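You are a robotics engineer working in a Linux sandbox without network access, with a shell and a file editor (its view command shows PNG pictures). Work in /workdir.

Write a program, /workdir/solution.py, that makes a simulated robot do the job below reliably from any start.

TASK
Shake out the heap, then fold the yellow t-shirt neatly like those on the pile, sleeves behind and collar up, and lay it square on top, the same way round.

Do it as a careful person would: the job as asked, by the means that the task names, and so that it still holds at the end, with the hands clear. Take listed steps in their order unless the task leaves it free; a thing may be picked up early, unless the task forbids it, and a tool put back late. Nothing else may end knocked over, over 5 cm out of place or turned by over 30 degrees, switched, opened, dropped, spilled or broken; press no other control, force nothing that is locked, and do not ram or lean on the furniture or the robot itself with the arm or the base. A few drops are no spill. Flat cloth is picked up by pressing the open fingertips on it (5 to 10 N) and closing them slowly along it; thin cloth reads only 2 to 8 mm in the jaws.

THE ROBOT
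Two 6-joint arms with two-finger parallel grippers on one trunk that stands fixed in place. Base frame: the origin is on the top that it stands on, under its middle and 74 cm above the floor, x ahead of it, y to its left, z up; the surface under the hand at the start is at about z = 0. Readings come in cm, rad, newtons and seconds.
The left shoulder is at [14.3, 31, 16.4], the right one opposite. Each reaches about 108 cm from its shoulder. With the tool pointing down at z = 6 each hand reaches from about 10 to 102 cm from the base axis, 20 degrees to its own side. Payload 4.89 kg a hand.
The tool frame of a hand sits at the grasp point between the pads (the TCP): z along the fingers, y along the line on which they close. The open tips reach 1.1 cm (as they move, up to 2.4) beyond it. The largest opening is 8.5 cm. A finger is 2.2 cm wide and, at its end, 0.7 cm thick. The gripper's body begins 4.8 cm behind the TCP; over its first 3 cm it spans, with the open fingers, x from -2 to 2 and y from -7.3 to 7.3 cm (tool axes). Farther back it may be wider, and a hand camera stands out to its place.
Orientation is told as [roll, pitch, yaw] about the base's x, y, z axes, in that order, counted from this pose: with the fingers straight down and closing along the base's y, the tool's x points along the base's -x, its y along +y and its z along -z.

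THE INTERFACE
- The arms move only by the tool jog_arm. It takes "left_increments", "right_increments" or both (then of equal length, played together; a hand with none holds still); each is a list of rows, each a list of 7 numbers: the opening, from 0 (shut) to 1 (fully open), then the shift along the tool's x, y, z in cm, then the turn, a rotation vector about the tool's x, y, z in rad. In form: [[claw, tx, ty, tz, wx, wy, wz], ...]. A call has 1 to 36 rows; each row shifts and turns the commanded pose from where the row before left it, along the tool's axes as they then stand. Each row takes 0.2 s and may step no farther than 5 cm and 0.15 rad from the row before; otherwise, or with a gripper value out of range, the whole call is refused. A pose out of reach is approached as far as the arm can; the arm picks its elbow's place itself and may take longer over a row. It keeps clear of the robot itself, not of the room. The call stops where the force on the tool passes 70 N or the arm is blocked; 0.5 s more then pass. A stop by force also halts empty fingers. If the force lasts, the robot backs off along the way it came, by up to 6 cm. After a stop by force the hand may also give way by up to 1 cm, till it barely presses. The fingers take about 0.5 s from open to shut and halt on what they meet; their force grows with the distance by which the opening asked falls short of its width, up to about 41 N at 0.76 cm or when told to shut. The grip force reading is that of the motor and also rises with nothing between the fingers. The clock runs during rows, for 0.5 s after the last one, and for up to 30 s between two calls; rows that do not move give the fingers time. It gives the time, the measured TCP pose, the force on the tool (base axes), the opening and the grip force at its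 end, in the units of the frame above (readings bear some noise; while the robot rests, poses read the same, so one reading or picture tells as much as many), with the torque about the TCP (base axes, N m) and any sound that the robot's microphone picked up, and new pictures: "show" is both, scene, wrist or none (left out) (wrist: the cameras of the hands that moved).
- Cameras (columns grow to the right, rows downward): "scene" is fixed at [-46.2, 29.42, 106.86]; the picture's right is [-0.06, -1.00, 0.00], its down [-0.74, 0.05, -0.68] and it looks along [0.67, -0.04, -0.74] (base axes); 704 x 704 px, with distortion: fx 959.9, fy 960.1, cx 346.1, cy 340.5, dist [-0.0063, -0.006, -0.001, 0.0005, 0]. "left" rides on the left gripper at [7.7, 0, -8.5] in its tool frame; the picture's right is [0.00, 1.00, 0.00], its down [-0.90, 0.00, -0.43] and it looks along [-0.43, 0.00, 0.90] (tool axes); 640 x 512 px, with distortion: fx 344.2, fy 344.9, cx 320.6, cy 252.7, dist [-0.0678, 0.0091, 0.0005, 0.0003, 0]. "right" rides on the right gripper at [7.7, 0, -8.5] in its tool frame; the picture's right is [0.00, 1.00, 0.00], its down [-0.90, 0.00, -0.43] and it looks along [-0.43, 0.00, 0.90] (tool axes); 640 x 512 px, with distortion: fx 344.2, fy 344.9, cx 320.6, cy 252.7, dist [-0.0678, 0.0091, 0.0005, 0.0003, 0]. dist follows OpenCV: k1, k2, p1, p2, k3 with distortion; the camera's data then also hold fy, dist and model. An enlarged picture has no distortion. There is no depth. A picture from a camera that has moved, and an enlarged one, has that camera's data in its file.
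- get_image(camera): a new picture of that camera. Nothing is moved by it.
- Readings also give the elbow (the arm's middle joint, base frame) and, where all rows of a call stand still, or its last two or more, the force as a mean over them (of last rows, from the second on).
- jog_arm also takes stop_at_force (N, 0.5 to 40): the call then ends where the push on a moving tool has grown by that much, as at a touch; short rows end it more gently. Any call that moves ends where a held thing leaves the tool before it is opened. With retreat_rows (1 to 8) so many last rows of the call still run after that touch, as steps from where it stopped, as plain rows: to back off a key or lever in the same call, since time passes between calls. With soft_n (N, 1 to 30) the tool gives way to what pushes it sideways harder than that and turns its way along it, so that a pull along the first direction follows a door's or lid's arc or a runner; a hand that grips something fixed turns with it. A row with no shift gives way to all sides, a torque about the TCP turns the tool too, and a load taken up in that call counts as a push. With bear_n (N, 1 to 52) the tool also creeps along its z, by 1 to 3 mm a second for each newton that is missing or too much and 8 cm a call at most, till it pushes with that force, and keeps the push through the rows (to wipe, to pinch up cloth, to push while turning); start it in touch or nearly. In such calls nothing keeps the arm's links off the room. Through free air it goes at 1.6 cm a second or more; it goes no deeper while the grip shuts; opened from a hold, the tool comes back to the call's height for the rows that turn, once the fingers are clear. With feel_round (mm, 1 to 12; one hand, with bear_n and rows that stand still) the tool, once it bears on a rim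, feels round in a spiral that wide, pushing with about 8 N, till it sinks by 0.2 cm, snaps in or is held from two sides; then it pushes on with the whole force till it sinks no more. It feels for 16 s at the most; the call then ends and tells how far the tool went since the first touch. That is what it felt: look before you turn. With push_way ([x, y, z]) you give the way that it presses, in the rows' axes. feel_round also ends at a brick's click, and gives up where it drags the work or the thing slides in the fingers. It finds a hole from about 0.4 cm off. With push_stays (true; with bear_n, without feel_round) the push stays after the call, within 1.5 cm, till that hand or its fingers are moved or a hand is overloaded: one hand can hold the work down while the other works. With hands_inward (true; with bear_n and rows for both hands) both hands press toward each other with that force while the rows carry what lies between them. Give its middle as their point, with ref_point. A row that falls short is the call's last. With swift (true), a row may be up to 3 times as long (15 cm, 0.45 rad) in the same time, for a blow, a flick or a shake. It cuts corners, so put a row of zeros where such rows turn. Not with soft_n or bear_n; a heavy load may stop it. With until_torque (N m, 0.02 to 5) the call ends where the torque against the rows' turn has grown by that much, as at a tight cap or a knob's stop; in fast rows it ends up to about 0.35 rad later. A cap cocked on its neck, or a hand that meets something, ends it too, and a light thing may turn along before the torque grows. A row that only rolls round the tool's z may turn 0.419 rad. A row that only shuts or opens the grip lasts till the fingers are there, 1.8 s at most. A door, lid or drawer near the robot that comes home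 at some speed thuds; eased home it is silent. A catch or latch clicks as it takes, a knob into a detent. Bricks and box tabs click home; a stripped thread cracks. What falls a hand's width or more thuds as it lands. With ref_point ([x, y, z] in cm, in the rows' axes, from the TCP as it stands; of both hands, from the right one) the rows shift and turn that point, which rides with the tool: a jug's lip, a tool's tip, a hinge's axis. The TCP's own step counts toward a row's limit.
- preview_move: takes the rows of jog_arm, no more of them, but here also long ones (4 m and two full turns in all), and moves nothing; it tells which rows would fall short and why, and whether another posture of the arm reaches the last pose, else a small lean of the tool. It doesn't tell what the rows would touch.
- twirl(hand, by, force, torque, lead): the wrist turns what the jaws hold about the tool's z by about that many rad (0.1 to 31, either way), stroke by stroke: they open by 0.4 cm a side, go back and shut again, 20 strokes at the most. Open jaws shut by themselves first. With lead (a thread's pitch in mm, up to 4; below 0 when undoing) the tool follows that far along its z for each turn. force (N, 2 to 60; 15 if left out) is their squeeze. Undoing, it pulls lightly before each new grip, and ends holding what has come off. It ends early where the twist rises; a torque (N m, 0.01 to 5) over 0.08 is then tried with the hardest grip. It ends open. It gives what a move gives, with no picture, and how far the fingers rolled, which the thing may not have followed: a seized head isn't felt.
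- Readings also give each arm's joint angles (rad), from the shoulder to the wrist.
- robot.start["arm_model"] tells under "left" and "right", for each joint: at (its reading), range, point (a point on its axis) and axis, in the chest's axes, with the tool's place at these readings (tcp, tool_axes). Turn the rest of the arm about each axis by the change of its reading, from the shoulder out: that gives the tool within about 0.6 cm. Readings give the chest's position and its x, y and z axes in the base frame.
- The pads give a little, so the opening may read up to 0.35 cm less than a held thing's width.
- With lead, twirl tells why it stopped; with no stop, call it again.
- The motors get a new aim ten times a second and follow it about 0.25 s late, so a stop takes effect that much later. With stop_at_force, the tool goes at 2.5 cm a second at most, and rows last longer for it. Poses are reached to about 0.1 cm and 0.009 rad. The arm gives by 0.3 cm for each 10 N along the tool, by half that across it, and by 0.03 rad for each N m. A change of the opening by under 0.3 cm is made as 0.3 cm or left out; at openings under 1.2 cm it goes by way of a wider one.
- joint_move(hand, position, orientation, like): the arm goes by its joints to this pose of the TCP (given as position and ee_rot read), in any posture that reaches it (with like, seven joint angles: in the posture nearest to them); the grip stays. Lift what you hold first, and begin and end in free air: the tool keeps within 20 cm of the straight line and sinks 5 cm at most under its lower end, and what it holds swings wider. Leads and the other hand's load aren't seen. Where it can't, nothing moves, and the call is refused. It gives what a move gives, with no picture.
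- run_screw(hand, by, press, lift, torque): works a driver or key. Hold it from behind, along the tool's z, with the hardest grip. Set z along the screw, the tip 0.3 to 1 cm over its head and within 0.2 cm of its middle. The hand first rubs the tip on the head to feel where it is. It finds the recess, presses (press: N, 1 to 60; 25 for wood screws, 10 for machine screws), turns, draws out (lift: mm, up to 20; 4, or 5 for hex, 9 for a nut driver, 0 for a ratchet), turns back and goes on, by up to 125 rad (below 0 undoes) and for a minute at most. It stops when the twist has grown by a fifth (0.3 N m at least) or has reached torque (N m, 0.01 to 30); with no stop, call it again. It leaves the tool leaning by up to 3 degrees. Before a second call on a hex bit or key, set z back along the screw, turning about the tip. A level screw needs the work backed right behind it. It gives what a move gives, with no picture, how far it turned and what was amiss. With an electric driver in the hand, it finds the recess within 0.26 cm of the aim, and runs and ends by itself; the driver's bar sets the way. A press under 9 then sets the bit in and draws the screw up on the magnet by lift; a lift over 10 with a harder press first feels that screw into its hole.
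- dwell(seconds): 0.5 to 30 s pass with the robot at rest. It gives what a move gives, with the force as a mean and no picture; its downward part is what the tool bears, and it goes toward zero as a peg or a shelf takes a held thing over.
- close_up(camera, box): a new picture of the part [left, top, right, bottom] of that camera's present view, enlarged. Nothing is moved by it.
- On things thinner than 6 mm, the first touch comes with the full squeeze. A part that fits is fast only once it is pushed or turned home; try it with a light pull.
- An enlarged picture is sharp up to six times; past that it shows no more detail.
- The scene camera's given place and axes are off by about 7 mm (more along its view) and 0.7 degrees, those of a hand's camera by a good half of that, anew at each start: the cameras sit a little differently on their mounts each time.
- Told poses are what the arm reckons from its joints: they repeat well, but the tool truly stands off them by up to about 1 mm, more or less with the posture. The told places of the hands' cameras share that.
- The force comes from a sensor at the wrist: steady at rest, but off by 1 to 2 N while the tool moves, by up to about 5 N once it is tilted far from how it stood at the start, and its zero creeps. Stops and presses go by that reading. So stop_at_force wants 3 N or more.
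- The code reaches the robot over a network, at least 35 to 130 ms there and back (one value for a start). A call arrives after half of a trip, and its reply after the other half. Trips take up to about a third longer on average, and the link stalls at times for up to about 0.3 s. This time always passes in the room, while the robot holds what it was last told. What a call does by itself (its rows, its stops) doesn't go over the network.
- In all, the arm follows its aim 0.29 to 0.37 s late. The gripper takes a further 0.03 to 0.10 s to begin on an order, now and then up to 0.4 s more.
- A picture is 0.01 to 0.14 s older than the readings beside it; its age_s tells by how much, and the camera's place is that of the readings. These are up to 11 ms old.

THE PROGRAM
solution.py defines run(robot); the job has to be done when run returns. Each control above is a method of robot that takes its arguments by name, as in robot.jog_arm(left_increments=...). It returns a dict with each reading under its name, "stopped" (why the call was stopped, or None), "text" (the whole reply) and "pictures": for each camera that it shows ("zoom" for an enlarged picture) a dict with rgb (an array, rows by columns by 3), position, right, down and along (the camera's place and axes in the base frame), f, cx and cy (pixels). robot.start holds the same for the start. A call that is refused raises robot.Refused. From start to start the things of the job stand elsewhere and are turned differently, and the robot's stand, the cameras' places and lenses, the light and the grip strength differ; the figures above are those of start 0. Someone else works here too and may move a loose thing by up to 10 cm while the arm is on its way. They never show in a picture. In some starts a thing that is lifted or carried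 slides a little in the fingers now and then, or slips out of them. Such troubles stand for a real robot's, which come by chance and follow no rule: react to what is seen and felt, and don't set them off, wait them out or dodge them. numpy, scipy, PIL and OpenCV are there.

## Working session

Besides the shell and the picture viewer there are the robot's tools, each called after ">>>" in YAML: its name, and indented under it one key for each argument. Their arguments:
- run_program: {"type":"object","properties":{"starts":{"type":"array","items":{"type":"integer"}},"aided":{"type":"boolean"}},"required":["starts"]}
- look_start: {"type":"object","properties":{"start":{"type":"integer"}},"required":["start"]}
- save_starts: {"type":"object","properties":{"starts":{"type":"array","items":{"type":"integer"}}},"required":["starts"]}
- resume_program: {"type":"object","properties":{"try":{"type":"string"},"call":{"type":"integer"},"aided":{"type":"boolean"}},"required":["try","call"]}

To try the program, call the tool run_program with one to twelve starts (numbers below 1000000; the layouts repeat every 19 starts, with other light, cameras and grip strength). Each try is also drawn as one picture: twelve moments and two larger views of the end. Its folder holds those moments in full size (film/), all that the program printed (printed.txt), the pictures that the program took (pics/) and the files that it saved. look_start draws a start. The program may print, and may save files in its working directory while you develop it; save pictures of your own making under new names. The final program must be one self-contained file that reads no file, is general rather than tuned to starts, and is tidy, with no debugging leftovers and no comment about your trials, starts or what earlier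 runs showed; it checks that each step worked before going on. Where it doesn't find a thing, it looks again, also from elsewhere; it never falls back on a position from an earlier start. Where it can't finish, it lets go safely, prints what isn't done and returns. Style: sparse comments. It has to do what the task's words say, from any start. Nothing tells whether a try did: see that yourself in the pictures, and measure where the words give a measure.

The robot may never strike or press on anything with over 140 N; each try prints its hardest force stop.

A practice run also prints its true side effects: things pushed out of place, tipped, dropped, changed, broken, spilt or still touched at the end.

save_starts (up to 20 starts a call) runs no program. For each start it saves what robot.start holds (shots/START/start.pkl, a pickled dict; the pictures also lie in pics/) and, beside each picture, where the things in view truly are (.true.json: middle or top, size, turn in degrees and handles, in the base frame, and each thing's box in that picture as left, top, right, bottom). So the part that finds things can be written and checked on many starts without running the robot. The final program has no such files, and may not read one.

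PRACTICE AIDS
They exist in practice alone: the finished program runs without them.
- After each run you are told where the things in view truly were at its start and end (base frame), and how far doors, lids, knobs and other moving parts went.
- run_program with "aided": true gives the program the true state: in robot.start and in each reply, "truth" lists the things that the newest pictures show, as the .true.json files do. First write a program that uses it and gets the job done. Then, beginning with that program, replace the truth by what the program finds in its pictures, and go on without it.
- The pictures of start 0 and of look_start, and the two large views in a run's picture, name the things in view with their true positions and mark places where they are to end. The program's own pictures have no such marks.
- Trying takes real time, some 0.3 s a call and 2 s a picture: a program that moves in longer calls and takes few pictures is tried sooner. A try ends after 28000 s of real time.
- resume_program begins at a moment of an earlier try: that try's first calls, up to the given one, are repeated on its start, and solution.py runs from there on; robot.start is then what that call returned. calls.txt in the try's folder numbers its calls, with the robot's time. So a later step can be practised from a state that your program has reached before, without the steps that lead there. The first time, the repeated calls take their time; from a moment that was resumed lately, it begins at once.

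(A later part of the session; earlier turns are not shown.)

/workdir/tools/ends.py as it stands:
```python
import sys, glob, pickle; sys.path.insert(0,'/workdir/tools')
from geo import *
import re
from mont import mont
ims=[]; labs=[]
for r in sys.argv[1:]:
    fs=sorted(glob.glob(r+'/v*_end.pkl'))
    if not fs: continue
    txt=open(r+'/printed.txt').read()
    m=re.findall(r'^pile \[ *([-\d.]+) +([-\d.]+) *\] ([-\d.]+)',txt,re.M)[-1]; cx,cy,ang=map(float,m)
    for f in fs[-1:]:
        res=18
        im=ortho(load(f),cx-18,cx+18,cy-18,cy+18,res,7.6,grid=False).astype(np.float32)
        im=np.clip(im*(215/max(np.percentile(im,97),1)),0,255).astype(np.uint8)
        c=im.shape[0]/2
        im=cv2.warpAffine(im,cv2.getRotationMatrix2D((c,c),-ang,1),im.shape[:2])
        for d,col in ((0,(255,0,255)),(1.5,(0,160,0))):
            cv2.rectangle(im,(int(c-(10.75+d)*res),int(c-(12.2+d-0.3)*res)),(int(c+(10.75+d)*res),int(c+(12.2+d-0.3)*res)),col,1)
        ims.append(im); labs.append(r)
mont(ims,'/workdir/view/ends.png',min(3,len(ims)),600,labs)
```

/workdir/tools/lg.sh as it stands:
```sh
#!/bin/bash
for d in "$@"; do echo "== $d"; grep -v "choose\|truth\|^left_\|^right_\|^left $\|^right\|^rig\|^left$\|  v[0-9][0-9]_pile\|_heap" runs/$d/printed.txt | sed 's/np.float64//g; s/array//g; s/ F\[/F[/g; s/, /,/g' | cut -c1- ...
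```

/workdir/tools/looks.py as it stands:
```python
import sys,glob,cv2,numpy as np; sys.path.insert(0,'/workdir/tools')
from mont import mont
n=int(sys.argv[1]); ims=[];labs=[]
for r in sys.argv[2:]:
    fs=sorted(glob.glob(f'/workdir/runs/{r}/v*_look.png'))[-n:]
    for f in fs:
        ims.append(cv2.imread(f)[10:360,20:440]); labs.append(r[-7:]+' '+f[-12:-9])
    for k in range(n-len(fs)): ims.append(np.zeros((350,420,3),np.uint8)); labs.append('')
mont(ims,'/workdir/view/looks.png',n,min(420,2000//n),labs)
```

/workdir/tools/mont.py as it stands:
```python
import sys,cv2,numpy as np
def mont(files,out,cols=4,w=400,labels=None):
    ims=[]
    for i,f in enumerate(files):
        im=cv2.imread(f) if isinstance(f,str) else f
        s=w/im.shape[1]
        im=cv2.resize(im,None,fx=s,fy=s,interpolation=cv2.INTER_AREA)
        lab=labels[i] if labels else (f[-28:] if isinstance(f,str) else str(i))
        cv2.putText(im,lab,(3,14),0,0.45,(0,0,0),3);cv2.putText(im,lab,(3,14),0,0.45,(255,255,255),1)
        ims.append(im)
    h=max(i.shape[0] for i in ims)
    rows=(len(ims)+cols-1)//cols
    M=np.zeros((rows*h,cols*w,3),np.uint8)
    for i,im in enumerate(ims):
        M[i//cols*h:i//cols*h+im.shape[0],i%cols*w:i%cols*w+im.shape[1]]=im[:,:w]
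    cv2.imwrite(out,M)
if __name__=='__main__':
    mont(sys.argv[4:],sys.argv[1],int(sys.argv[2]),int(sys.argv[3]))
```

View /workdir/start0/pics/000_scene.png

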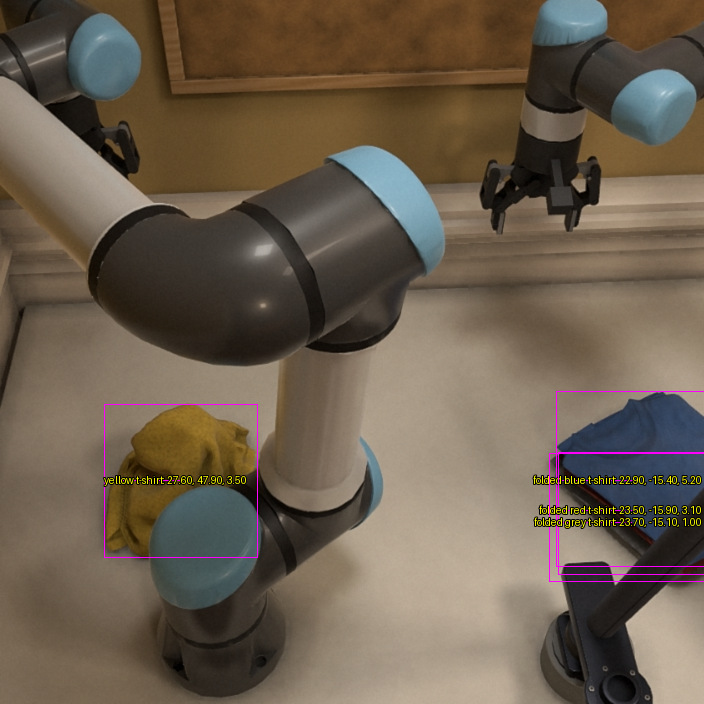

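```bash
cd /workdir && python tools/mont.py view/m.png 3 660 runs/023_start33/v01_look.png runs/023_start33/v03_hang.png runs/023_start33/v04_held.png runs/023_start33/v05_look.png runs/024_start19/v03_hang.png runs/024_start19/v04_held.png
```

```text
(no output)
```

View /workdir/view/m.png

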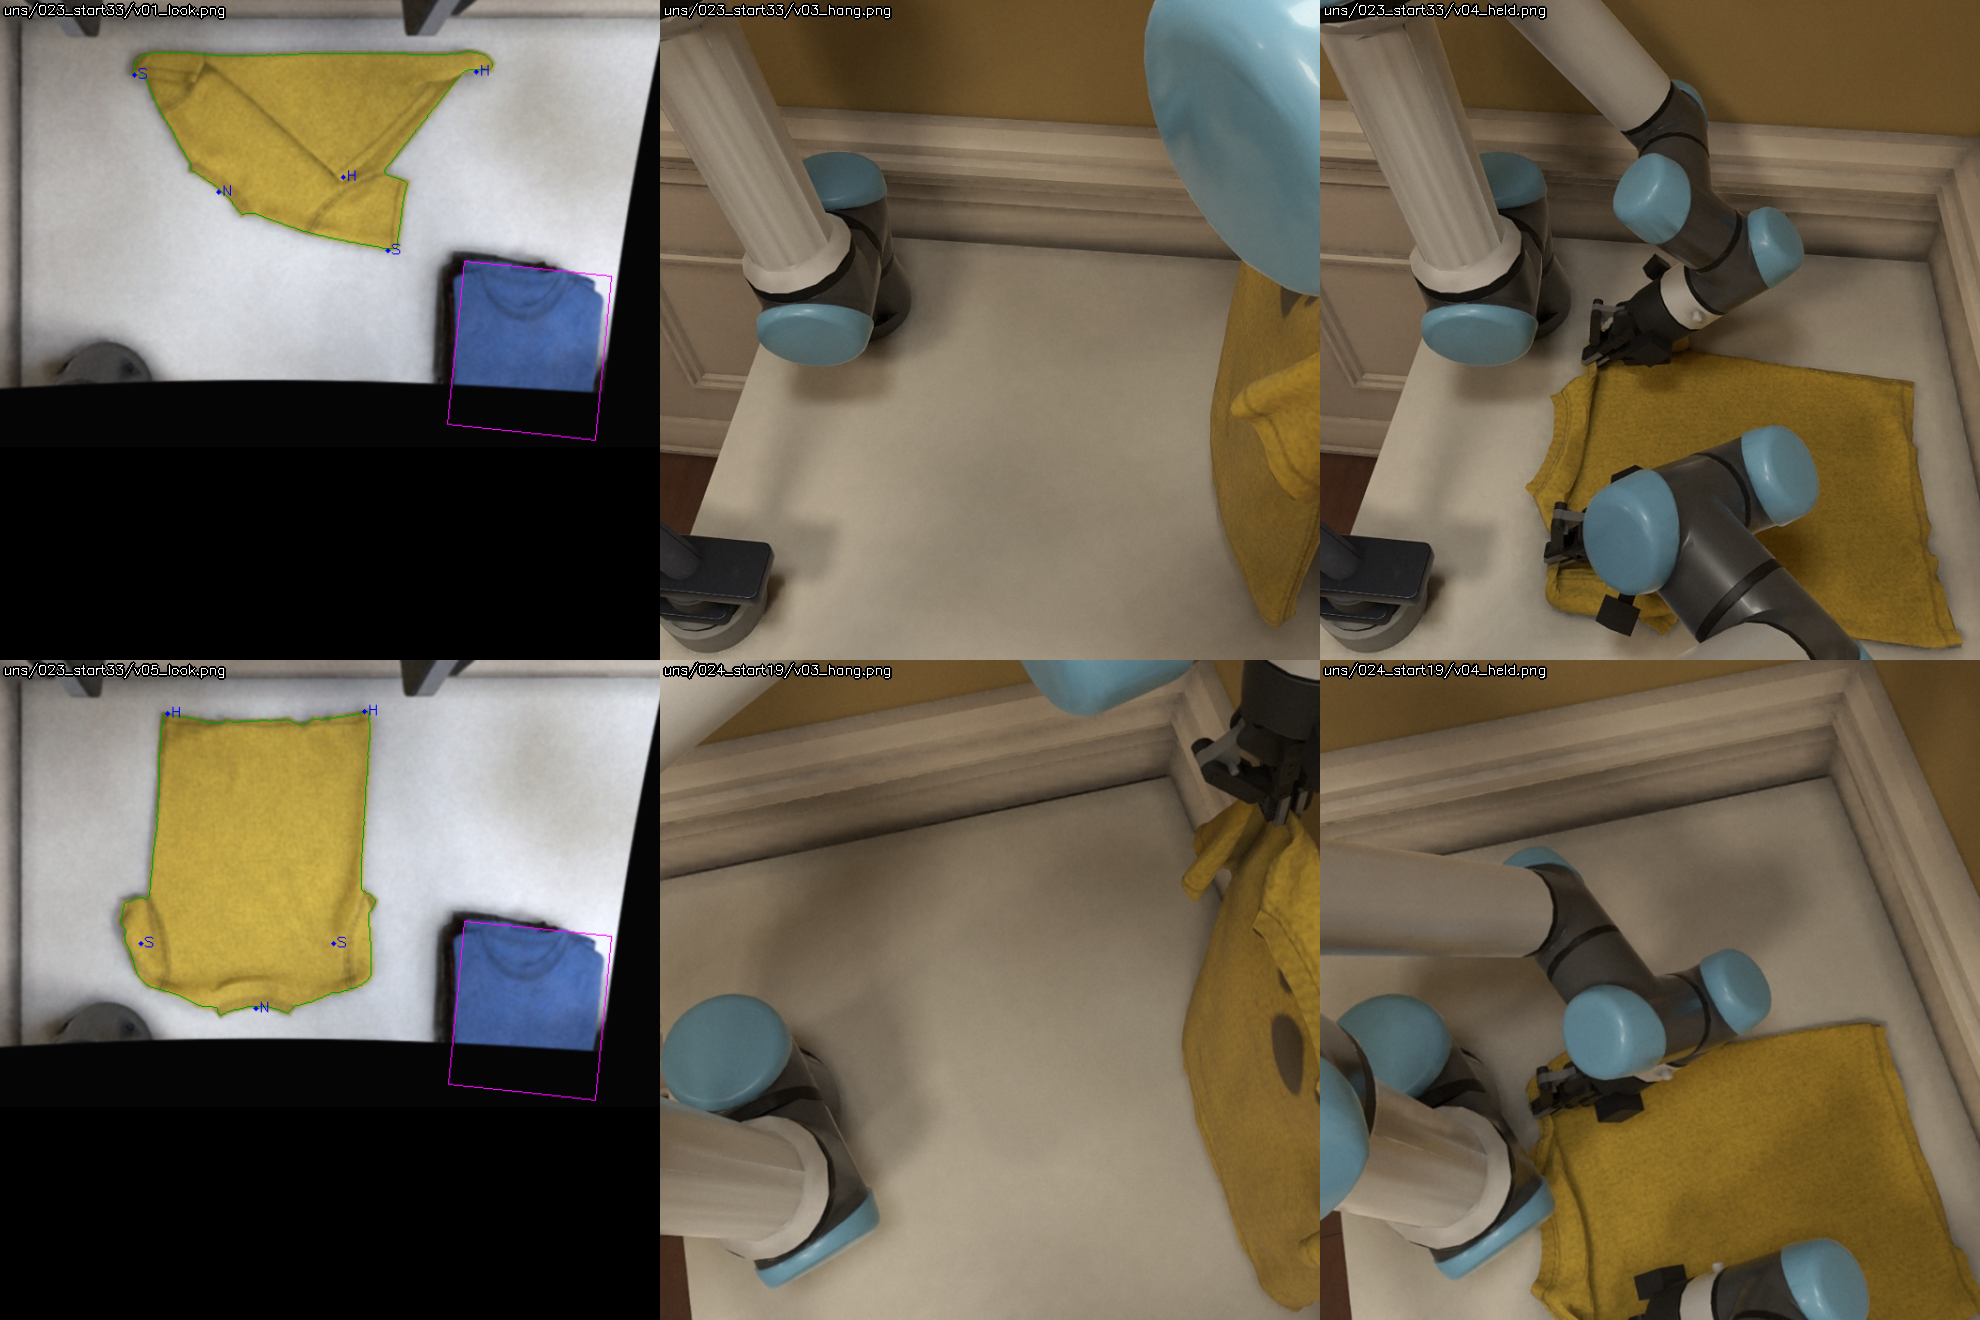

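```bash
cd /workdir && python tools/ends.py runs/022_start19 runs/022_start22 runs/022_start28 runs/022_start33 runs/022_start35 runs/019_start14; python tools/looks.py 5 022_start33 022_start35 022_start22 022_start28; for f in src/e1[0-5].py; do echo "--- $f"; grep -n "^def \|^#" $f | head -12; done
```

```text
--- src/e10.py
2:def euler(R): return Rotation.from_matrix(R @ DOWN).as_euler("xyz", degrees=True).round(0)
4:def across(way, leans, tilts, slack=(0, -15, 15)):
9:def half(H, hem, down, length):
36:def transfer(H, P, m, down, centre, u):
65:def run(robot):
--- src/e11.py
2:def euler(R): return Rotation.from_matrix(R @ DOWN).as_euler("xyz", degrees=True).round(0)
4:def across(way, leans, tilts, slack=(0, -15, 15)):
9:def half(H, hem, down, length):
40:def transfer(H, P, m, down, centre, u):
70:def run(robot):
--- src/e12.py
2:def euler(R): return Rotation.from_matrix(R @ DOWN).as_euler("xyz", degrees=True).round(0)
4:def across(way, leans, tilts, slack=(0, -15, 15)):
9:def half(H, hem, down, length):
41:def transfer(H, P, m, down, centre, u):
71:def run(robot):
--- src/e13.py
3:def euler(R): return Rotation.from_matrix(R @ DOWN).as_euler("xyz", degrees=True).round(0)
5:def half(H, down):
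24:def transfer(H, P, m, down, centre, u, half=8.8):
59:def run(robot):
--- src/e14.py
4:def euler(R): return Rotation.from_matrix(R @ DOWN).as_euler("xyz", degrees=True).round(0)
6:def half(H, down):
30:def transfer(H, P, m, down, centre, u, half=8.6):
69:def run(robot):
--- src/e15.py
4:def euler(R): return Rotation.from_matrix(R @ DOWN).as_euler("xyz", degrees=True).round(0)
6:def grab(H, grips, opening=4.2, force=9):
15:def fold_side(H, O, down, s, tip, corner, b0=9.0):
43:def half(H, P, m, down):
72:def lift(H, P, m, down, half=7.2):
84:def place(H, centre, u, half=7.2):
106:def run(robot):
```

View /workdir/view/ends.png

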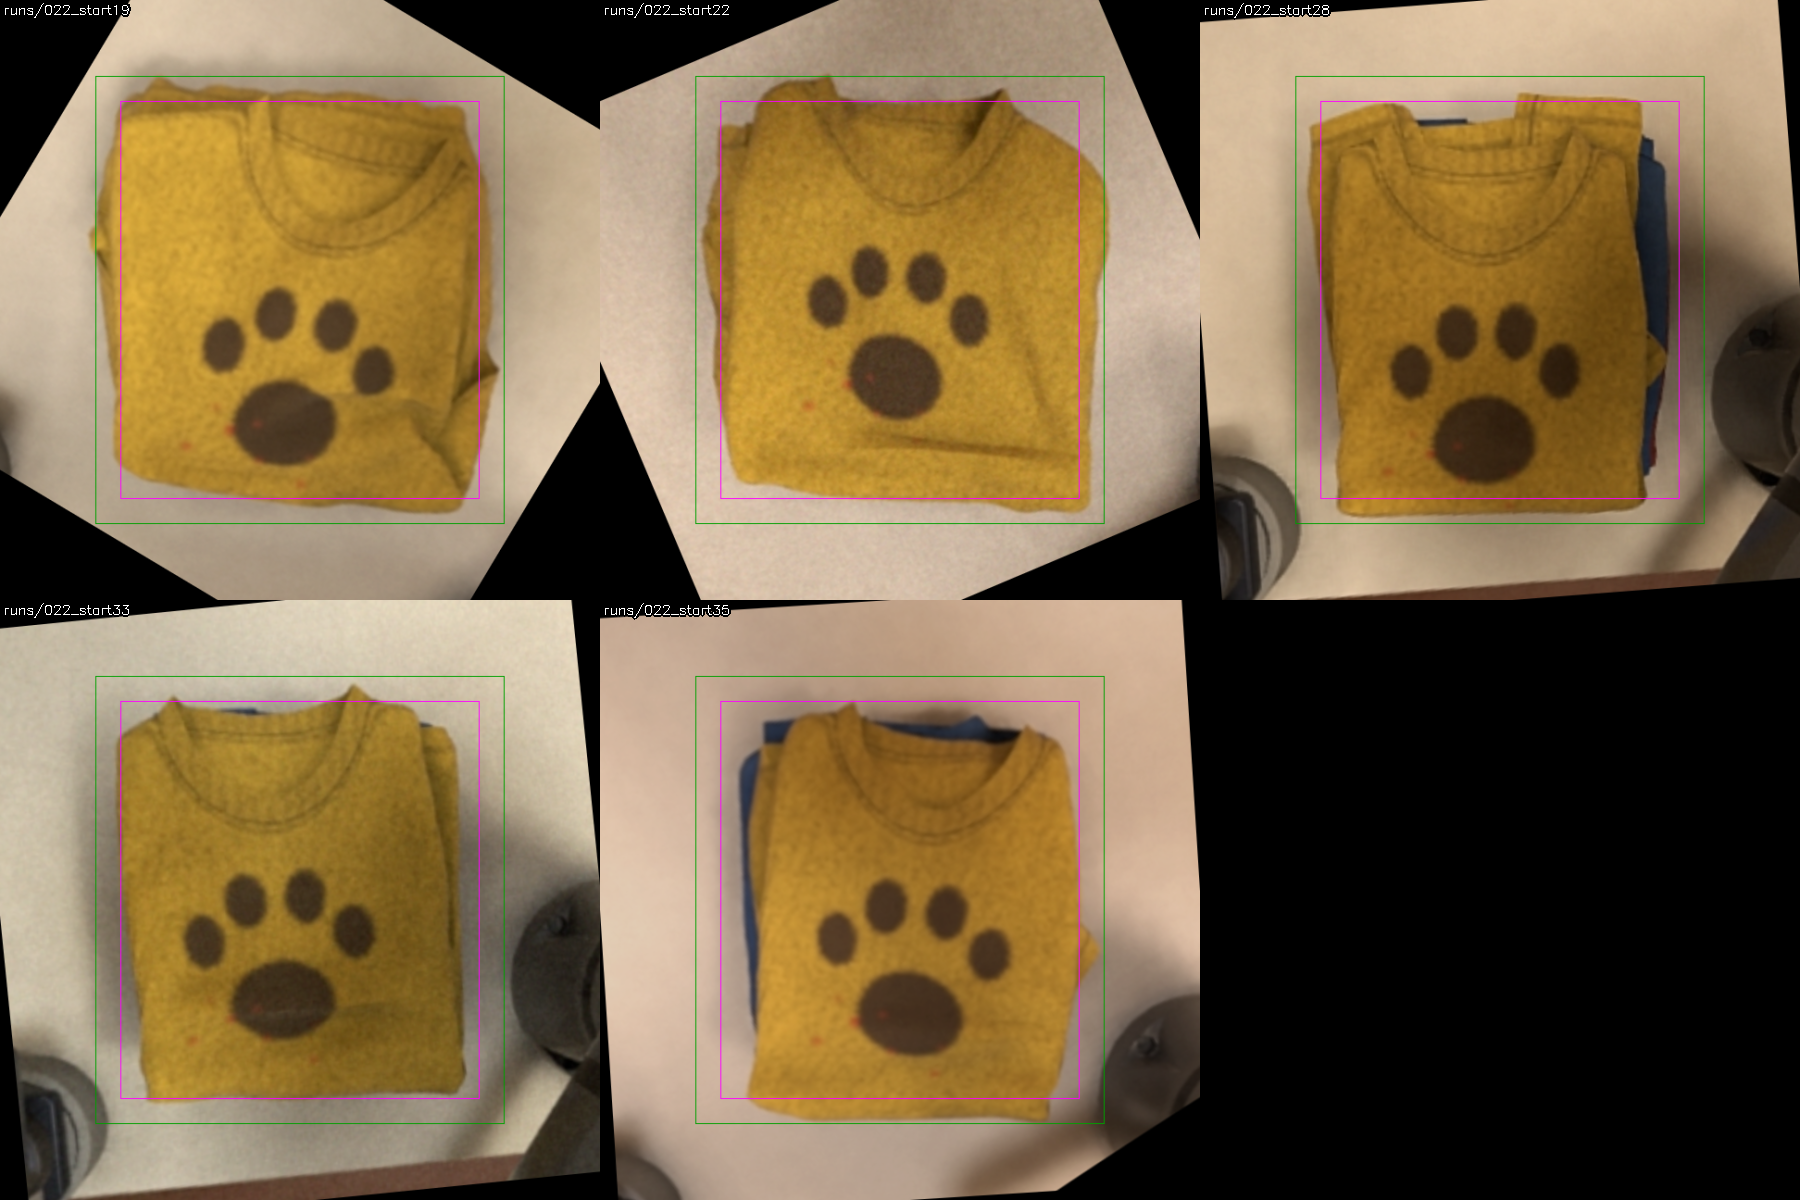

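View /workdir/view/looks.png

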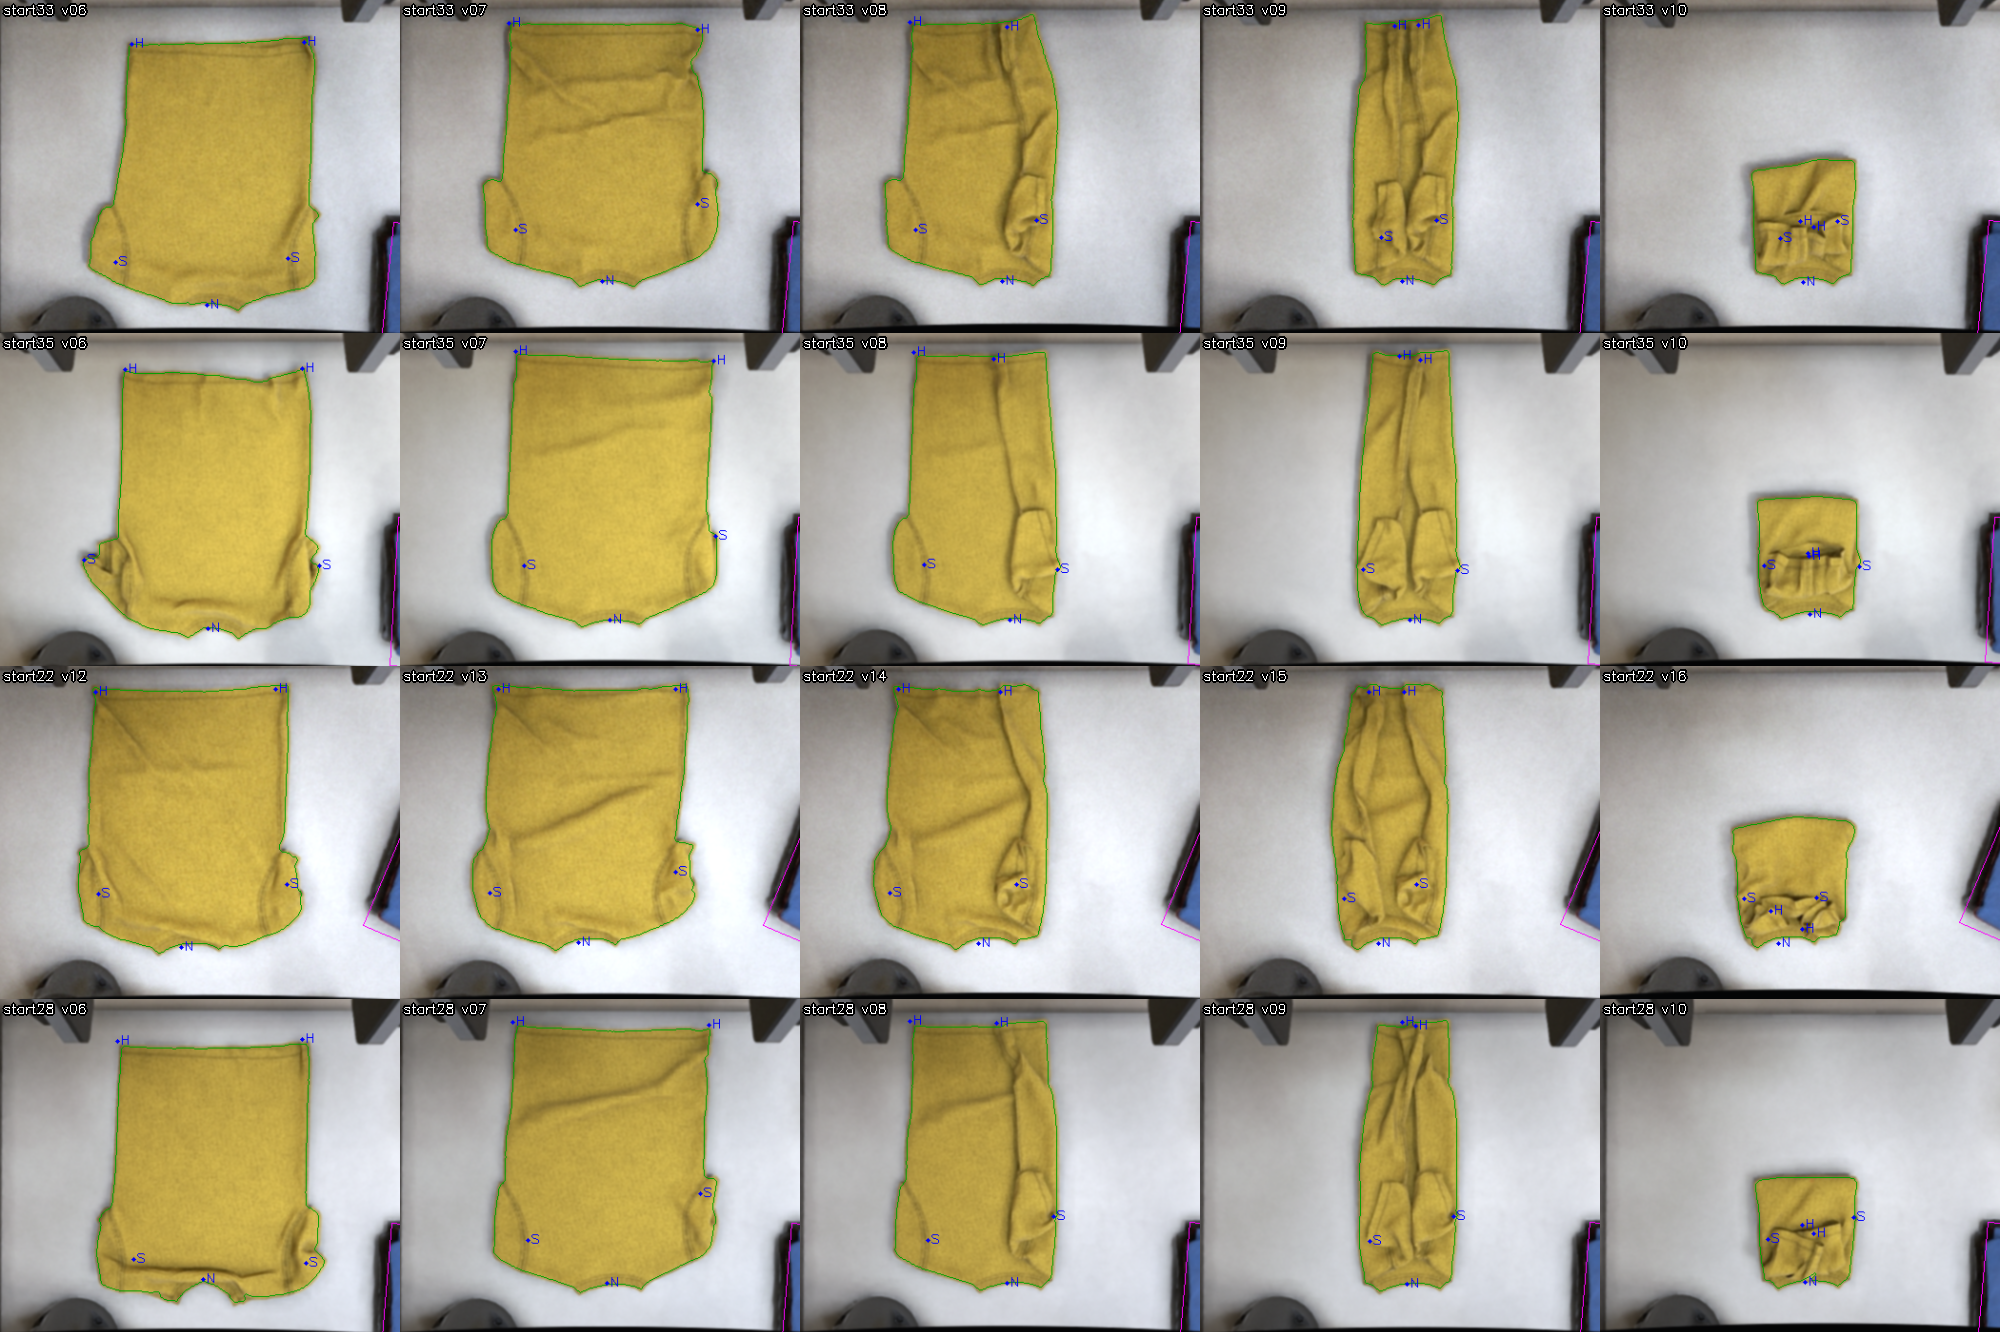

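```bash
cd /workdir && W=190 tools/lg.sh 022_start33 022_start35 022_start28 | grep -v "neck fits" | head -150
```

```text
== 022_start33
taper 0.8
walls [64.5 55.7]
pile [ 14.6 -20.5] -5.9 [23.7 21.2  5.7]
    pairs []
[79|13] top l[32.0,32.0,58.0]F[0.2,0.0,-0.6] w4.22 r[30.7,26.4,9.6]F[0.2,-0.4,0.2] w0.49
[222|24] laid l[32.0,32.0,58.0]F[0.0,-0.2,-0.2] w4.22 r[51.0,-16.0,3.7]F[0.2,1.5,3.2] w0.43
  v03_line area 515
[411|34] pinched l[37.7,7.0,2.7]F[1.1,-1.8,7.9] w0.43 r[51.0,-16.0,3.6]F[0.0,0.9,3.4] w0.43
    length 26.8
[542|45] laid l[46.9,37.1,3.6]F[0.5,-0.8,0.0] w0.4 r[38.0,-21.9,37.9]F[0.2,-0.4,-0.3] w4.19
  v04_line area 535
[670|54] pinched l[46.9,37.1,3.7]F[0.5,0.0,0.4] w0.4 r[44.1,-9.7,2.7]F[-0.1,1.4,7.4] w0.69
    length 47.0
[768|61] taut l[44.0,34.0,49.9]F[-0.1,-3.0,-0.8] w0.4 r[44.1,-21.0,50.0]F[0.0,3.5,-0.8] w0.69
[849|67] across l[54.0,37.2,3.5]F[0.8,-1.9,0.1] w0.4 r[54.0,-16.8,3.6]F[-0.5,3.1,-0.1] w0.63
  v05_look area 1049
[919|80] pinched l[48.5,31.5,2.8]F[-0.1,-1.5,6.6] w0.23 r[31.9,11.4,2.6]F[1.0,1.7,6.5] w0.23
[1021|89] flat l[22.1,31.4,7.0]F[-0.1,-3.1,-1.4] w0.23 r[22.1,5.8,7.0]F[0.0,0.2,0.5] w0.23
  v06_look area 1555
[1124|101] pinched l[55.4,29.5,2.8]F[0.2,4.2,11.5] w0.36 r[56.2,4.0,2.8]F[0.8,-1.1,9.7] w0.4
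[1245|111] carried l[57.7,32.9,3.6]F[0.3,0.4,0.0] w0.33 r[57.6,4.5,3.5]F[-0.4,0.7,-0.3] w0.36
  v07_look area 1575
    flat? sides 0.42 hem [46.  46.4] sleeves -20.1 21.1 [15.  19.5] -0.6
    left [23.5  1.2] [ 0.  0. -1.] [ 0.  0. -1.]
    right [57.   3.3] [  0. -21.  -1.] [-37. -17.  12.]
[1339|125] pinched l[23.6,3.2,2.6]F[0.5,-2.9,8.3] w0.36 r[56.7,5.5,2.8]F[0.2,-2.3,9.0] w0.36
  tight 0.9 (0.9,'right','rail','box',8)
[1381|128] carried l[23.6,17.2,4.4]F[-0.1,-0.4,-0.2] w0.36 r[56.2,17.2,3.0]F[-0.5,0.1,1.2] w0.33
  tight 0.9 (0.9,'right','rail','box',5)
  v08_look area 1167
    side -1 edge [5.3 8.5 8.9] hem 47.7
    left [22.4 38.5] [ 0. 30. -1.] [39. 24. 17.]
    right [57.  34.4] [  0. -21.  19.] [ 38. -28.   2.]
[1462|144] pinched l[22.8,36.5,2.7]F[0.6,-1.2,10.0] w0.36 r[56.6,32.4,2.8]F[1.0,2.1,9.2] w0.33
[1500|147] carried l[23.0,19.6,4.6]F[0.1,-1.7,-1.4] w0.36 r[55.8,19.9,3.5]F[-0.6,0.9,-0.6] w0.33
  v09_look area 764
    side 1 edge [7.3 8.8 9.1] hem 47.6
[1647|166] pinched l[57.4,24.2,2.8]F[1.6,0.7,10.9] w0.4 r[58.7,14.1,2.8]F[-2.6,-1.1,10.6] w0.43
[1691|170] carried l[25.0,25.2,6.4]F[1.2,-3.0,-0.5] w0.4 r[24.2,13.5,6.3]F[0.0,0.6,-1.2] w0.43
  v10_look area 352
    packet a [ 0.4 22.2] b [-8.4  8.7] hem-nose [(25.1),(24.6)] inset 3.5723961751479933
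pile [ 14.6 -20.4] -5.7 [23.6 21.2  5.7]
    place [([-18., -2.,-95.]),([-49., 11., 79.])]
[1852|184] pinched l[33.3,26.6,3.5]F[1.7,-0.2,9.0] w0.69 r[35.0,12.2,3.4]F[1.6,-0.6,9.3] w0.73
[2038|194] carried l[6.4,-12.3,11.2]F[1.3,-2.4,1.0] w0.63 r[2.4,-26.1,10.3]F[-0.2,0.9,0.1] w0.69
  v12_end area 453
    edges off (rear,right / front,left) [[-0.1,1.0],[0.5,0.3]] fill 0.91
The yellow shirt lies folded on the pile.
== 022_start35
taper 1.8
walls [64.3 66. ]
pile [ 21.  -21.5] -3.6 [23.6 21.1  6.2]
    pairs []
[79|15] top l[30.8,36.4,9.5]F[0.1,0.4,-0.2] w0.48 r[38.0,-22.0,38.0]F[-0.3,-0.2,-0.1] w4.32
[240|26] laid l[51.0,-16.1,3.8]F[0.0,1.9,4.4] w0.44 r[38.0,-22.0,38.0]F[-0.6,0.4,0.2] w4.32
  v03_line area 502
[355|39] pinched l[46.2,10.1,2.7]F[0.4,-1.3,7.3] w0.37 r[38.0,-22.0,38.0]F[-0.5,0.2,0.4] w4.32
    length 26.7
[506|49] laid l[47.0,36.8,3.5]F[0.5,0.2,0.4] w0.32 r[38.0,-22.0,38.0]F[-0.1,0.1,0.2] w4.32
  v04_line area 684
[688|64] pinched l[47.0,36.8,3.5]F[0.4,-0.3,0.3] w0.32 r[41.0,-10.7,2.7]F[1.2,1.0,7.7] w0.69
    length 48.0
stopped: stopped in row 8 (right hand): the force on the tool changed by as much as was asked; the commanded pose now lies on the row's line,as far along as t
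[815|72] taut l[44.1,33.7,49.9]F[-0.1,-2.8,-1.0] w0.32 r[44.1,-19.6,50.0]F[-0.2,3.2,-0.4] w0.37
[900|78] across l[53.8,37.1,3.6]F[0.6,-3.6,-1.3] w0.32 r[53.9,-15.3,3.7]F[-1.4,4.5,1.5] w0.37
  v05_look area 908
[1014|94] pinched l[49.6,26.5,2.8]F[1.5,-0.6,8.4] w0.23 r[33.3,7.4,2.6]F[0.5,1.4,6.3] w0.23
[1175|103] flat l[21.8,31.3,7.1]F[-0.2,1.7,1.2] w0.23 r[22.1,5.6,7.0]F[-0.1,-1.1,2.1] w0.23
  v06_look area 1521
[1291|120] pinched l[56.2,30.4,2.8]F[-2.3,0.8,15.1] w0.32 r[56.5,4.7,2.8]F[0.2,-1.7,8.1] w0.32
[1416|130] carried l[57.6,32.8,3.6]F[1.3,0.0,-1.5] w0.32 r[57.7,4.4,3.6]F[-1.2,0.7,-0.7] w0.32
  v07_look area 1610
    flat? sides 0.30 hem [46.8 47.3] sleeves -19.3 20.2 [14.  19.2] -1.7
    left [21.6  1.1] [ 0.  0. -2.] [ 0.  0. -2.]
    right [56.9  1.5] [ -0. -27.  18.] [-33. -11.  30.]
[1492|144] pinched l[21.6,3.1,2.6]F[0.5,-1.8,7.2] w0.28 r[56.5,3.5,2.8]F[-1.9,-2.4,8.2] w0.28
[1534|148] carried l[22.0,16.6,4.4]F[0.5,0.4,-0.1] w0.28 r[56.2,18.6,3.2]F[0.4,1.6,-0.1] w0.28
  v08_look area 1172
    side -1 edge [6.3 8.1 9.1] hem 48.0
    left [21.  37.1] [ 0. 30. -1.] [39. 24. 17.]
    right [56.8 34. ] [  0. -27.  19.] [ 40. -33.  -2.]
[1616|164] pinched l[21.5,35.1,2.8]F[-0.1,2.9,7.6] w0.28 r[56.5,32.0,2.7]F[-0.6,0.4,9.1] w0.28
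[1648|166] carried l[21.8,19.5,4.7]F[0.3,0.2,0.4] w0.28 r[55.5,17.6,3.4]F[-2.5,-3.1,2.3] w0.28
  v09_look area 751
    side 1 edge [6.9 8.5 9. ] hem 48.4
[2074|188] pinched l[57.6,23.0,2.8]F[-1.1,2.1,12.9] w0.32 r[58.5,13.4,2.8]F[-2.2,-2.1,9.5] w0.12
  tight 0.5 (0.5,'arms','palm-palm',0)
  tight 0.8 (0.8,'arms','palm-palm',0)
[2287|210] pinched l[57.6,23.0,2.8]F[-1.0,2.4,13.3] w0.32 r[58.3,13.8,2.8]F[-2.6,-2.3,9.6] w0.0
  tight 0.1 (0.1,'arms','palm-palm',0)
  tight 0.1 (0.1,'arms','palm-palm',0)
[2611|241] pinched l[57.6,23.0,2.8]F[-0.8,1.8,13.4] w0.32 r[58.6,14.5,2.8]F[-2.3,0.7,14.6] w0.32
  tight 0.3 (0.3,'arms','palm-palm',0)
[2651|245] carried l[25.3,24.3,6.2]F[0.1,2.0,1.1] w0.32 r[24.1,13.0,6.2]F[-0.9,-0.5,0.5] w0.32
  v10_look area 345
    packet a [ 1.5 22.6] b [-8.3  8.5] hem-nose [(25.0),(25.6)] inset 3.6923465140661023
pile [ 21.  -21.5] -3.6 [23.6 21.1  6.2]
    place [([ -4.,-35.,-92.]),([27.,23.,92.])]
[2804|263] pinched l[33.9,26.0,3.4]F[0.2,1.9,8.6] w0.53 r[33.6,11.5,3.5]F[0.8,-2.0,8.7] w0.76
[2905|273] carried l[12.1,-12.2,11.4]F[-0.3,2.1,-0.1] w0.53 r[11.9,-27.1,11.4]F[2.2,2.2,1.4] w0.71
  v12_end area 421
    edges off (rear,right / front,left) [[-1.1,-0.8],[-0.7,-1.8]] fill 0.87
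The yellow shirt lies folded on the pile.
== 022_start28
taper 1.8
walls [63.8 55.5]
pile [ 14.4 -20.3] -4.9 [23.7 21.3  5.9]
    pairs []
[103|16] top l[32.0,32.1,58.0]F[0.0,-1.0,-0.1] w4.24 r[26.5,26.8,9.5]F[-0.4,0.7,0.9] w0.47
[256|27] laid l[32.0,32.1,58.0]F[-0.1,-0.2,0.0] w4.24 r[51.1,-16.0,3.6]F[-0.5,2.0,3.2] w0.44
  v03_line area 433
[410|37] pinched l[42.6,6.7,2.6]F[0.7,-1.6,7.5] w0.36 r[51.1,-16.0,3.6]F[-0.6,1.7,3.2] w0.44
    length 24.2
[538|47] laid l[47.1,37.2,3.7]F[0.2,-0.7,0.3] w0.31 r[38.0,-22.0,38.0]F[-0.4,0.5,0.3] w4.24
  v04_line area 602
[723|61] pinched l[47.1,37.2,3.6]F[-0.1,-0.5,0.5] w0.31 r[42.0,-11.3,2.5]F[0.9,0.4,7.6] w0.81
    length 48.7
[811|67] taut l[43.9,34.0,50.0]F[0.3,-2.5,-0.5] w0.31 r[44.1,-21.0,50.0]F[0.5,2.0,-0.9] w0.75
[890|73] across l[53.2,37.1,3.5]F[0.2,-2.3,0.7] w0.31 r[53.2,-17.0,3.6]F[0.4,1.6,0.4] w0.75
  v05_look area 1037
[967|86] pinched l[47.0,29.0,2.6]F[0.0,-1.6,6.9] w0.23 r[31.2,8.5,2.6]F[1.3,1.5,6.8] w0.29
[1083|94] flat l[21.9,31.7,7.0]F[0.8,-1.5,-0.4] w0.23 r[22.1,6.1,7.0]F[-1.1,0.5,0.6] w0.29
  v06_look area 1509
[1177|107] pinched l[54.7,30.8,2.8]F[0.0,2.2,11.1] w0.29 r[55.1,4.4,2.8]F[2.2,-0.7,9.0] w0.31
[1283|117] carried l[56.8,33.2,3.5]F[0.0,0.6,0.7] w0.29 r[56.8,4.7,3.5]F[1.0,-0.9,-0.2] w0.31
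  v07_look area 1550
    flat? sides 0.30 hem [45.5 46.4] sleeves -19.6 19.1 [14.2 19.9] -2.2
    left [22.3  1.7] [ 0.  0. -2.] [ 0.  0. -2.]
    right [56.4  2.2] [  0. -27.  18.] [-33. -11.  29.]
[1430|135] pinched l[22.5,3.7,2.6]F[-1.9,-1.1,10.3] w0.29 r[56.0,4.1,2.8]F[1.2,-2.3,9.5] w0.29
[1461|137] carried l[22.8,16.9,4.4]F[0.0,-0.1,-0.3] w0.29 r[55.8,18.4,3.1]F[0.3,0.2,0.8] w0.23
  v08_look area 1156
    side -1 edge [6.5 8.1 8.4] hem 47.2
    left [21.3 37.4] [-0. 30.  0.] [39. 24. 18.]
    right [56.3 34.3] [ -0. -21.  20.] [ 38. -28.   4.]
[1528|150] pinched l[21.7,35.4,2.8]F[0.5,0.3,10.0] w0.31 r[56.2,32.3,2.8]F[1.9,1.1,9.6] w0.36
[1573|153] carried l[22.4,18.8,4.5]F[0.0,-0.3,-0.9] w0.31 r[55.4,17.9,3.5]F[1.9,-2.5,0.6] w0.31
  v09_look area 718
    side 1 edge [5.9 8.4 8.7] hem 47.3
[1765|174] pinched l[57.1,22.4,2.7]F[-1.8,0.3,15.3] w0.39 r[58.2,13.8,2.6]F[0.7,-3.9,10.7] w0.44
  tight 0.1 (0.1,'arms','palm-palm',0)
[1867|178] carried l[24.1,24.1,6.2]F[1.6,-1.4,-0.9] w0.39 r[23.4,13.3,6.4]F[0.9,-1.3,0.3] w0.39
  v10_look area 304
    packet a [ 0.7 19.7] b [-7.8  8.6] hem-nose [(26.3),(27.3)] inset 3.4642886808283535
pile [ 14.3 -20.3] -4.4 [23.8 21.4  5.9]
    place [([-18., -1.,-94.]),([-49., 12., 80.])]
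[2050|195] pinched l[31.3,26.2,3.4]F[2.8,0.1,9.8] w0.75 r[31.6,11.9,3.3]F[2.1,-0.8,8.2] w0.83
[2193|206] carried l[5.8,-12.0,11.4]F[1.0,-1.8,-0.5] w0.73 r[2.2,-25.8,10.6]F[1.8,0.6,0.3] w0.81
  v12_end area 454
```

```bash
cd /workdir && cat tools/fake.py; cat tools/b.sh tools/mk.sh; grep -h "^pile" runs/018*/printed.txt runs/019*/printed.txt runs/022*/printed.txt | head -40
```

```text
"""Kinematic stand-in for the robot: catches crashes and unreachable ways before a real run."""
import sys, pickle, numpy as np, importlib.util, os
from scipy.spatial.transform import Rotation as Rot
DOWN=np.diag([-1.,1,-1])
def module(path='/workdir/solution.py'):
    sp=importlib.util.spec_from_file_location('sol',path); S=importlib.util.module_from_spec(sp); sp.loader.exec_module(S); return S
class Fake:
    class Refused(Exception): pass
    def __init__(s,S,start=14,draw=None):
        s.S=S; s.start=pickle.load(open(f'/workdir/shots/{start}/start.pkl','rb')); s.st=dict(s.start)
        s.arms={h:S.Arm(s.start['arm_model'][h],np.array(s.start['chest position'])) for h in S.HANDS}
        s.draw=draw; s.log=[]
    def jog_arm(s,left_increments=None,right_increments=None,**kw):
        st=dict(s.st); n=0
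        for h,rows in(('left',left_increments),('right',right_increments)):
            if rows is None: continue
            assert 1<=len(rows)<=36; n=len(rows)
            p=np.array(st[h+'_position']); R=Rot.from_euler('xyz',st[h+'_ee_rot']).as_matrix()@DOWN
            q=np.array(st[h+'_joint angles'])[s.S.Arm.JOINTS]
            for r in rows:
                m=3 if kw.get('swift') else 1
                assert 0<=r[0]<=1 and np.linalg.norm(r[1:4])<=5*m and np.linalg.norm(r[4:])<=.15*m,r
                p=p+R@r[1:4]; R=R@Rot.from_rotvec(r[4:]).as_matrix(); q=s.arms[h].inverse(p[None],R[None],q[None])[0][0]
            st[h+'_position']=list(p); st[h+'_ee_rot']=list(Rot.from_matrix(R@DOWN).as_euler('xyz')); st[h+'_width']=max(0.3,rows[-1][0]*8.5)
            st[h+'_joint angles']=list(np.insert(q,2,0))
        st['time_s']+=n*.2+.6; st['stopped']=None; s.st=st; s.log.append(st); return st
    def dwell(s,seconds): s.st=dict(s.st,time_s=s.st['time_s']+seconds); return s.st
    def get_image(s,camera):
        if camera=='scene': return dict(pictures={'scene':s.start['pictures']['scene']})
        p=np.array(s.st[camera+'_position']); R=Rot.from_euler('xyz',s.st[camera+'_ee_rot']).as_matrix()@DOWN
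        pic=dict(position=p+R@[7.7,0,-8.5],right=R@[0,1,0],down=R@[-.9026,0,-.4305],along=R@[-.4305,0,.9026],f=344.2,cx=320.,cy=253.)
        im=np.full((512,640,3),(170,155,135),np.uint8)
        import cv2
        for poly,z,col in s.draw(s):
            uv=s.S.project(pic,np.c_[np.array(poly,float),np.full(len(poly),z)]); cv2.fillPoly(im,[uv.round().astype(np.int32)],col)
        pic['rgb']=im; return dict(pictures={camera:pic})
#!/bin/bash
cd /workdir; tools/mk.sh src/a_motion.py src/b_see.py src/dbg.py src/c_job.py
#!/bin/bash
cd /workdir; cat "$@" > solution.py; python3 -m py_compile solution.py
pile [ 22.7 -15.7] 29.8 [24.9 21.9  1. ]
pile [ 30.5 -27.7] -6.2 [22.7 19.9  5.7]
pile [ 11.8 -20.8] 170.7 [30.1 16.4  5.9]
pile [ 25.4 -21.4] 23.7 [22.9 20.1  5. ]
pile [ 25.4 -21.4] 23.7 [22.9 20.1  5. ]
pile [ 28.4 -20.5] -23.1 [22.7 20.   5.4]
pile [ 17.9 -14.3] -1.0 [22.5 19.8  5.4]
pile [ 30.5 -27.8] -6.2 [23.7 21.2  6.5]
pile [ 30.5 -27.8] -6.2 [23.7 21.2  6.5]
pile [ 14.6 -19.9] -5.8 [23.6 21.2  6.2]
pile [ 15.7 -21.5] -9.0 [23.7 21.2  6.7]
pile [ 22.  -14.2] -27.1 [23.6 21.2  6.4]
pile [ 22.  -14.2] -27.1 [23.6 21.2  6.4]
pile [ 28.4 -20.5] -23.1 [23.7 21.2  6.4]
pile [ 14.6 -21.7] -7.5 [23.7 21.4  6.3]
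pile [ 14.6 -21.7] -7.5 [23.7 21.4  6.3]
pile [ 23.1 -15.4] 30.9 [24.2 21.6  5.9]
pile [ 23.  -15.4] 30.9 [24.2 21.6  5.9]
pile [ 28.1 -20.6] -23.0 [23.7 21.3  5.4]
pile [ 28.2 -20.6] -22.9 [23.7 21.3  5.4]
pile [ 20.7 -13.7] 15.1 [23.7 21.2  5.7]
pile [ 14.4 -20.3] -4.9 [23.7 21.3  5.9]
pile [ 14.3 -20.3] -4.4 [23.8 21.4  5.9]
pile [ 29.7 -22.6] 31.2 [23.8 21.3  5.3]
pile [ 14.6 -20.5] -5.9 [23.7 21.2  5.7]
pile [ 14.6 -20.4] -5.7 [23.6 21.2  5.7]
pile [ 21.  -21.5] -3.6 [23.6 21.1  6.2]
pile [ 21.  -21.5] -3.6 [23.6 21.1  6.2]
pile [ 25.8 -21.3] 24.3 [23.9 21.3  5.2]
```

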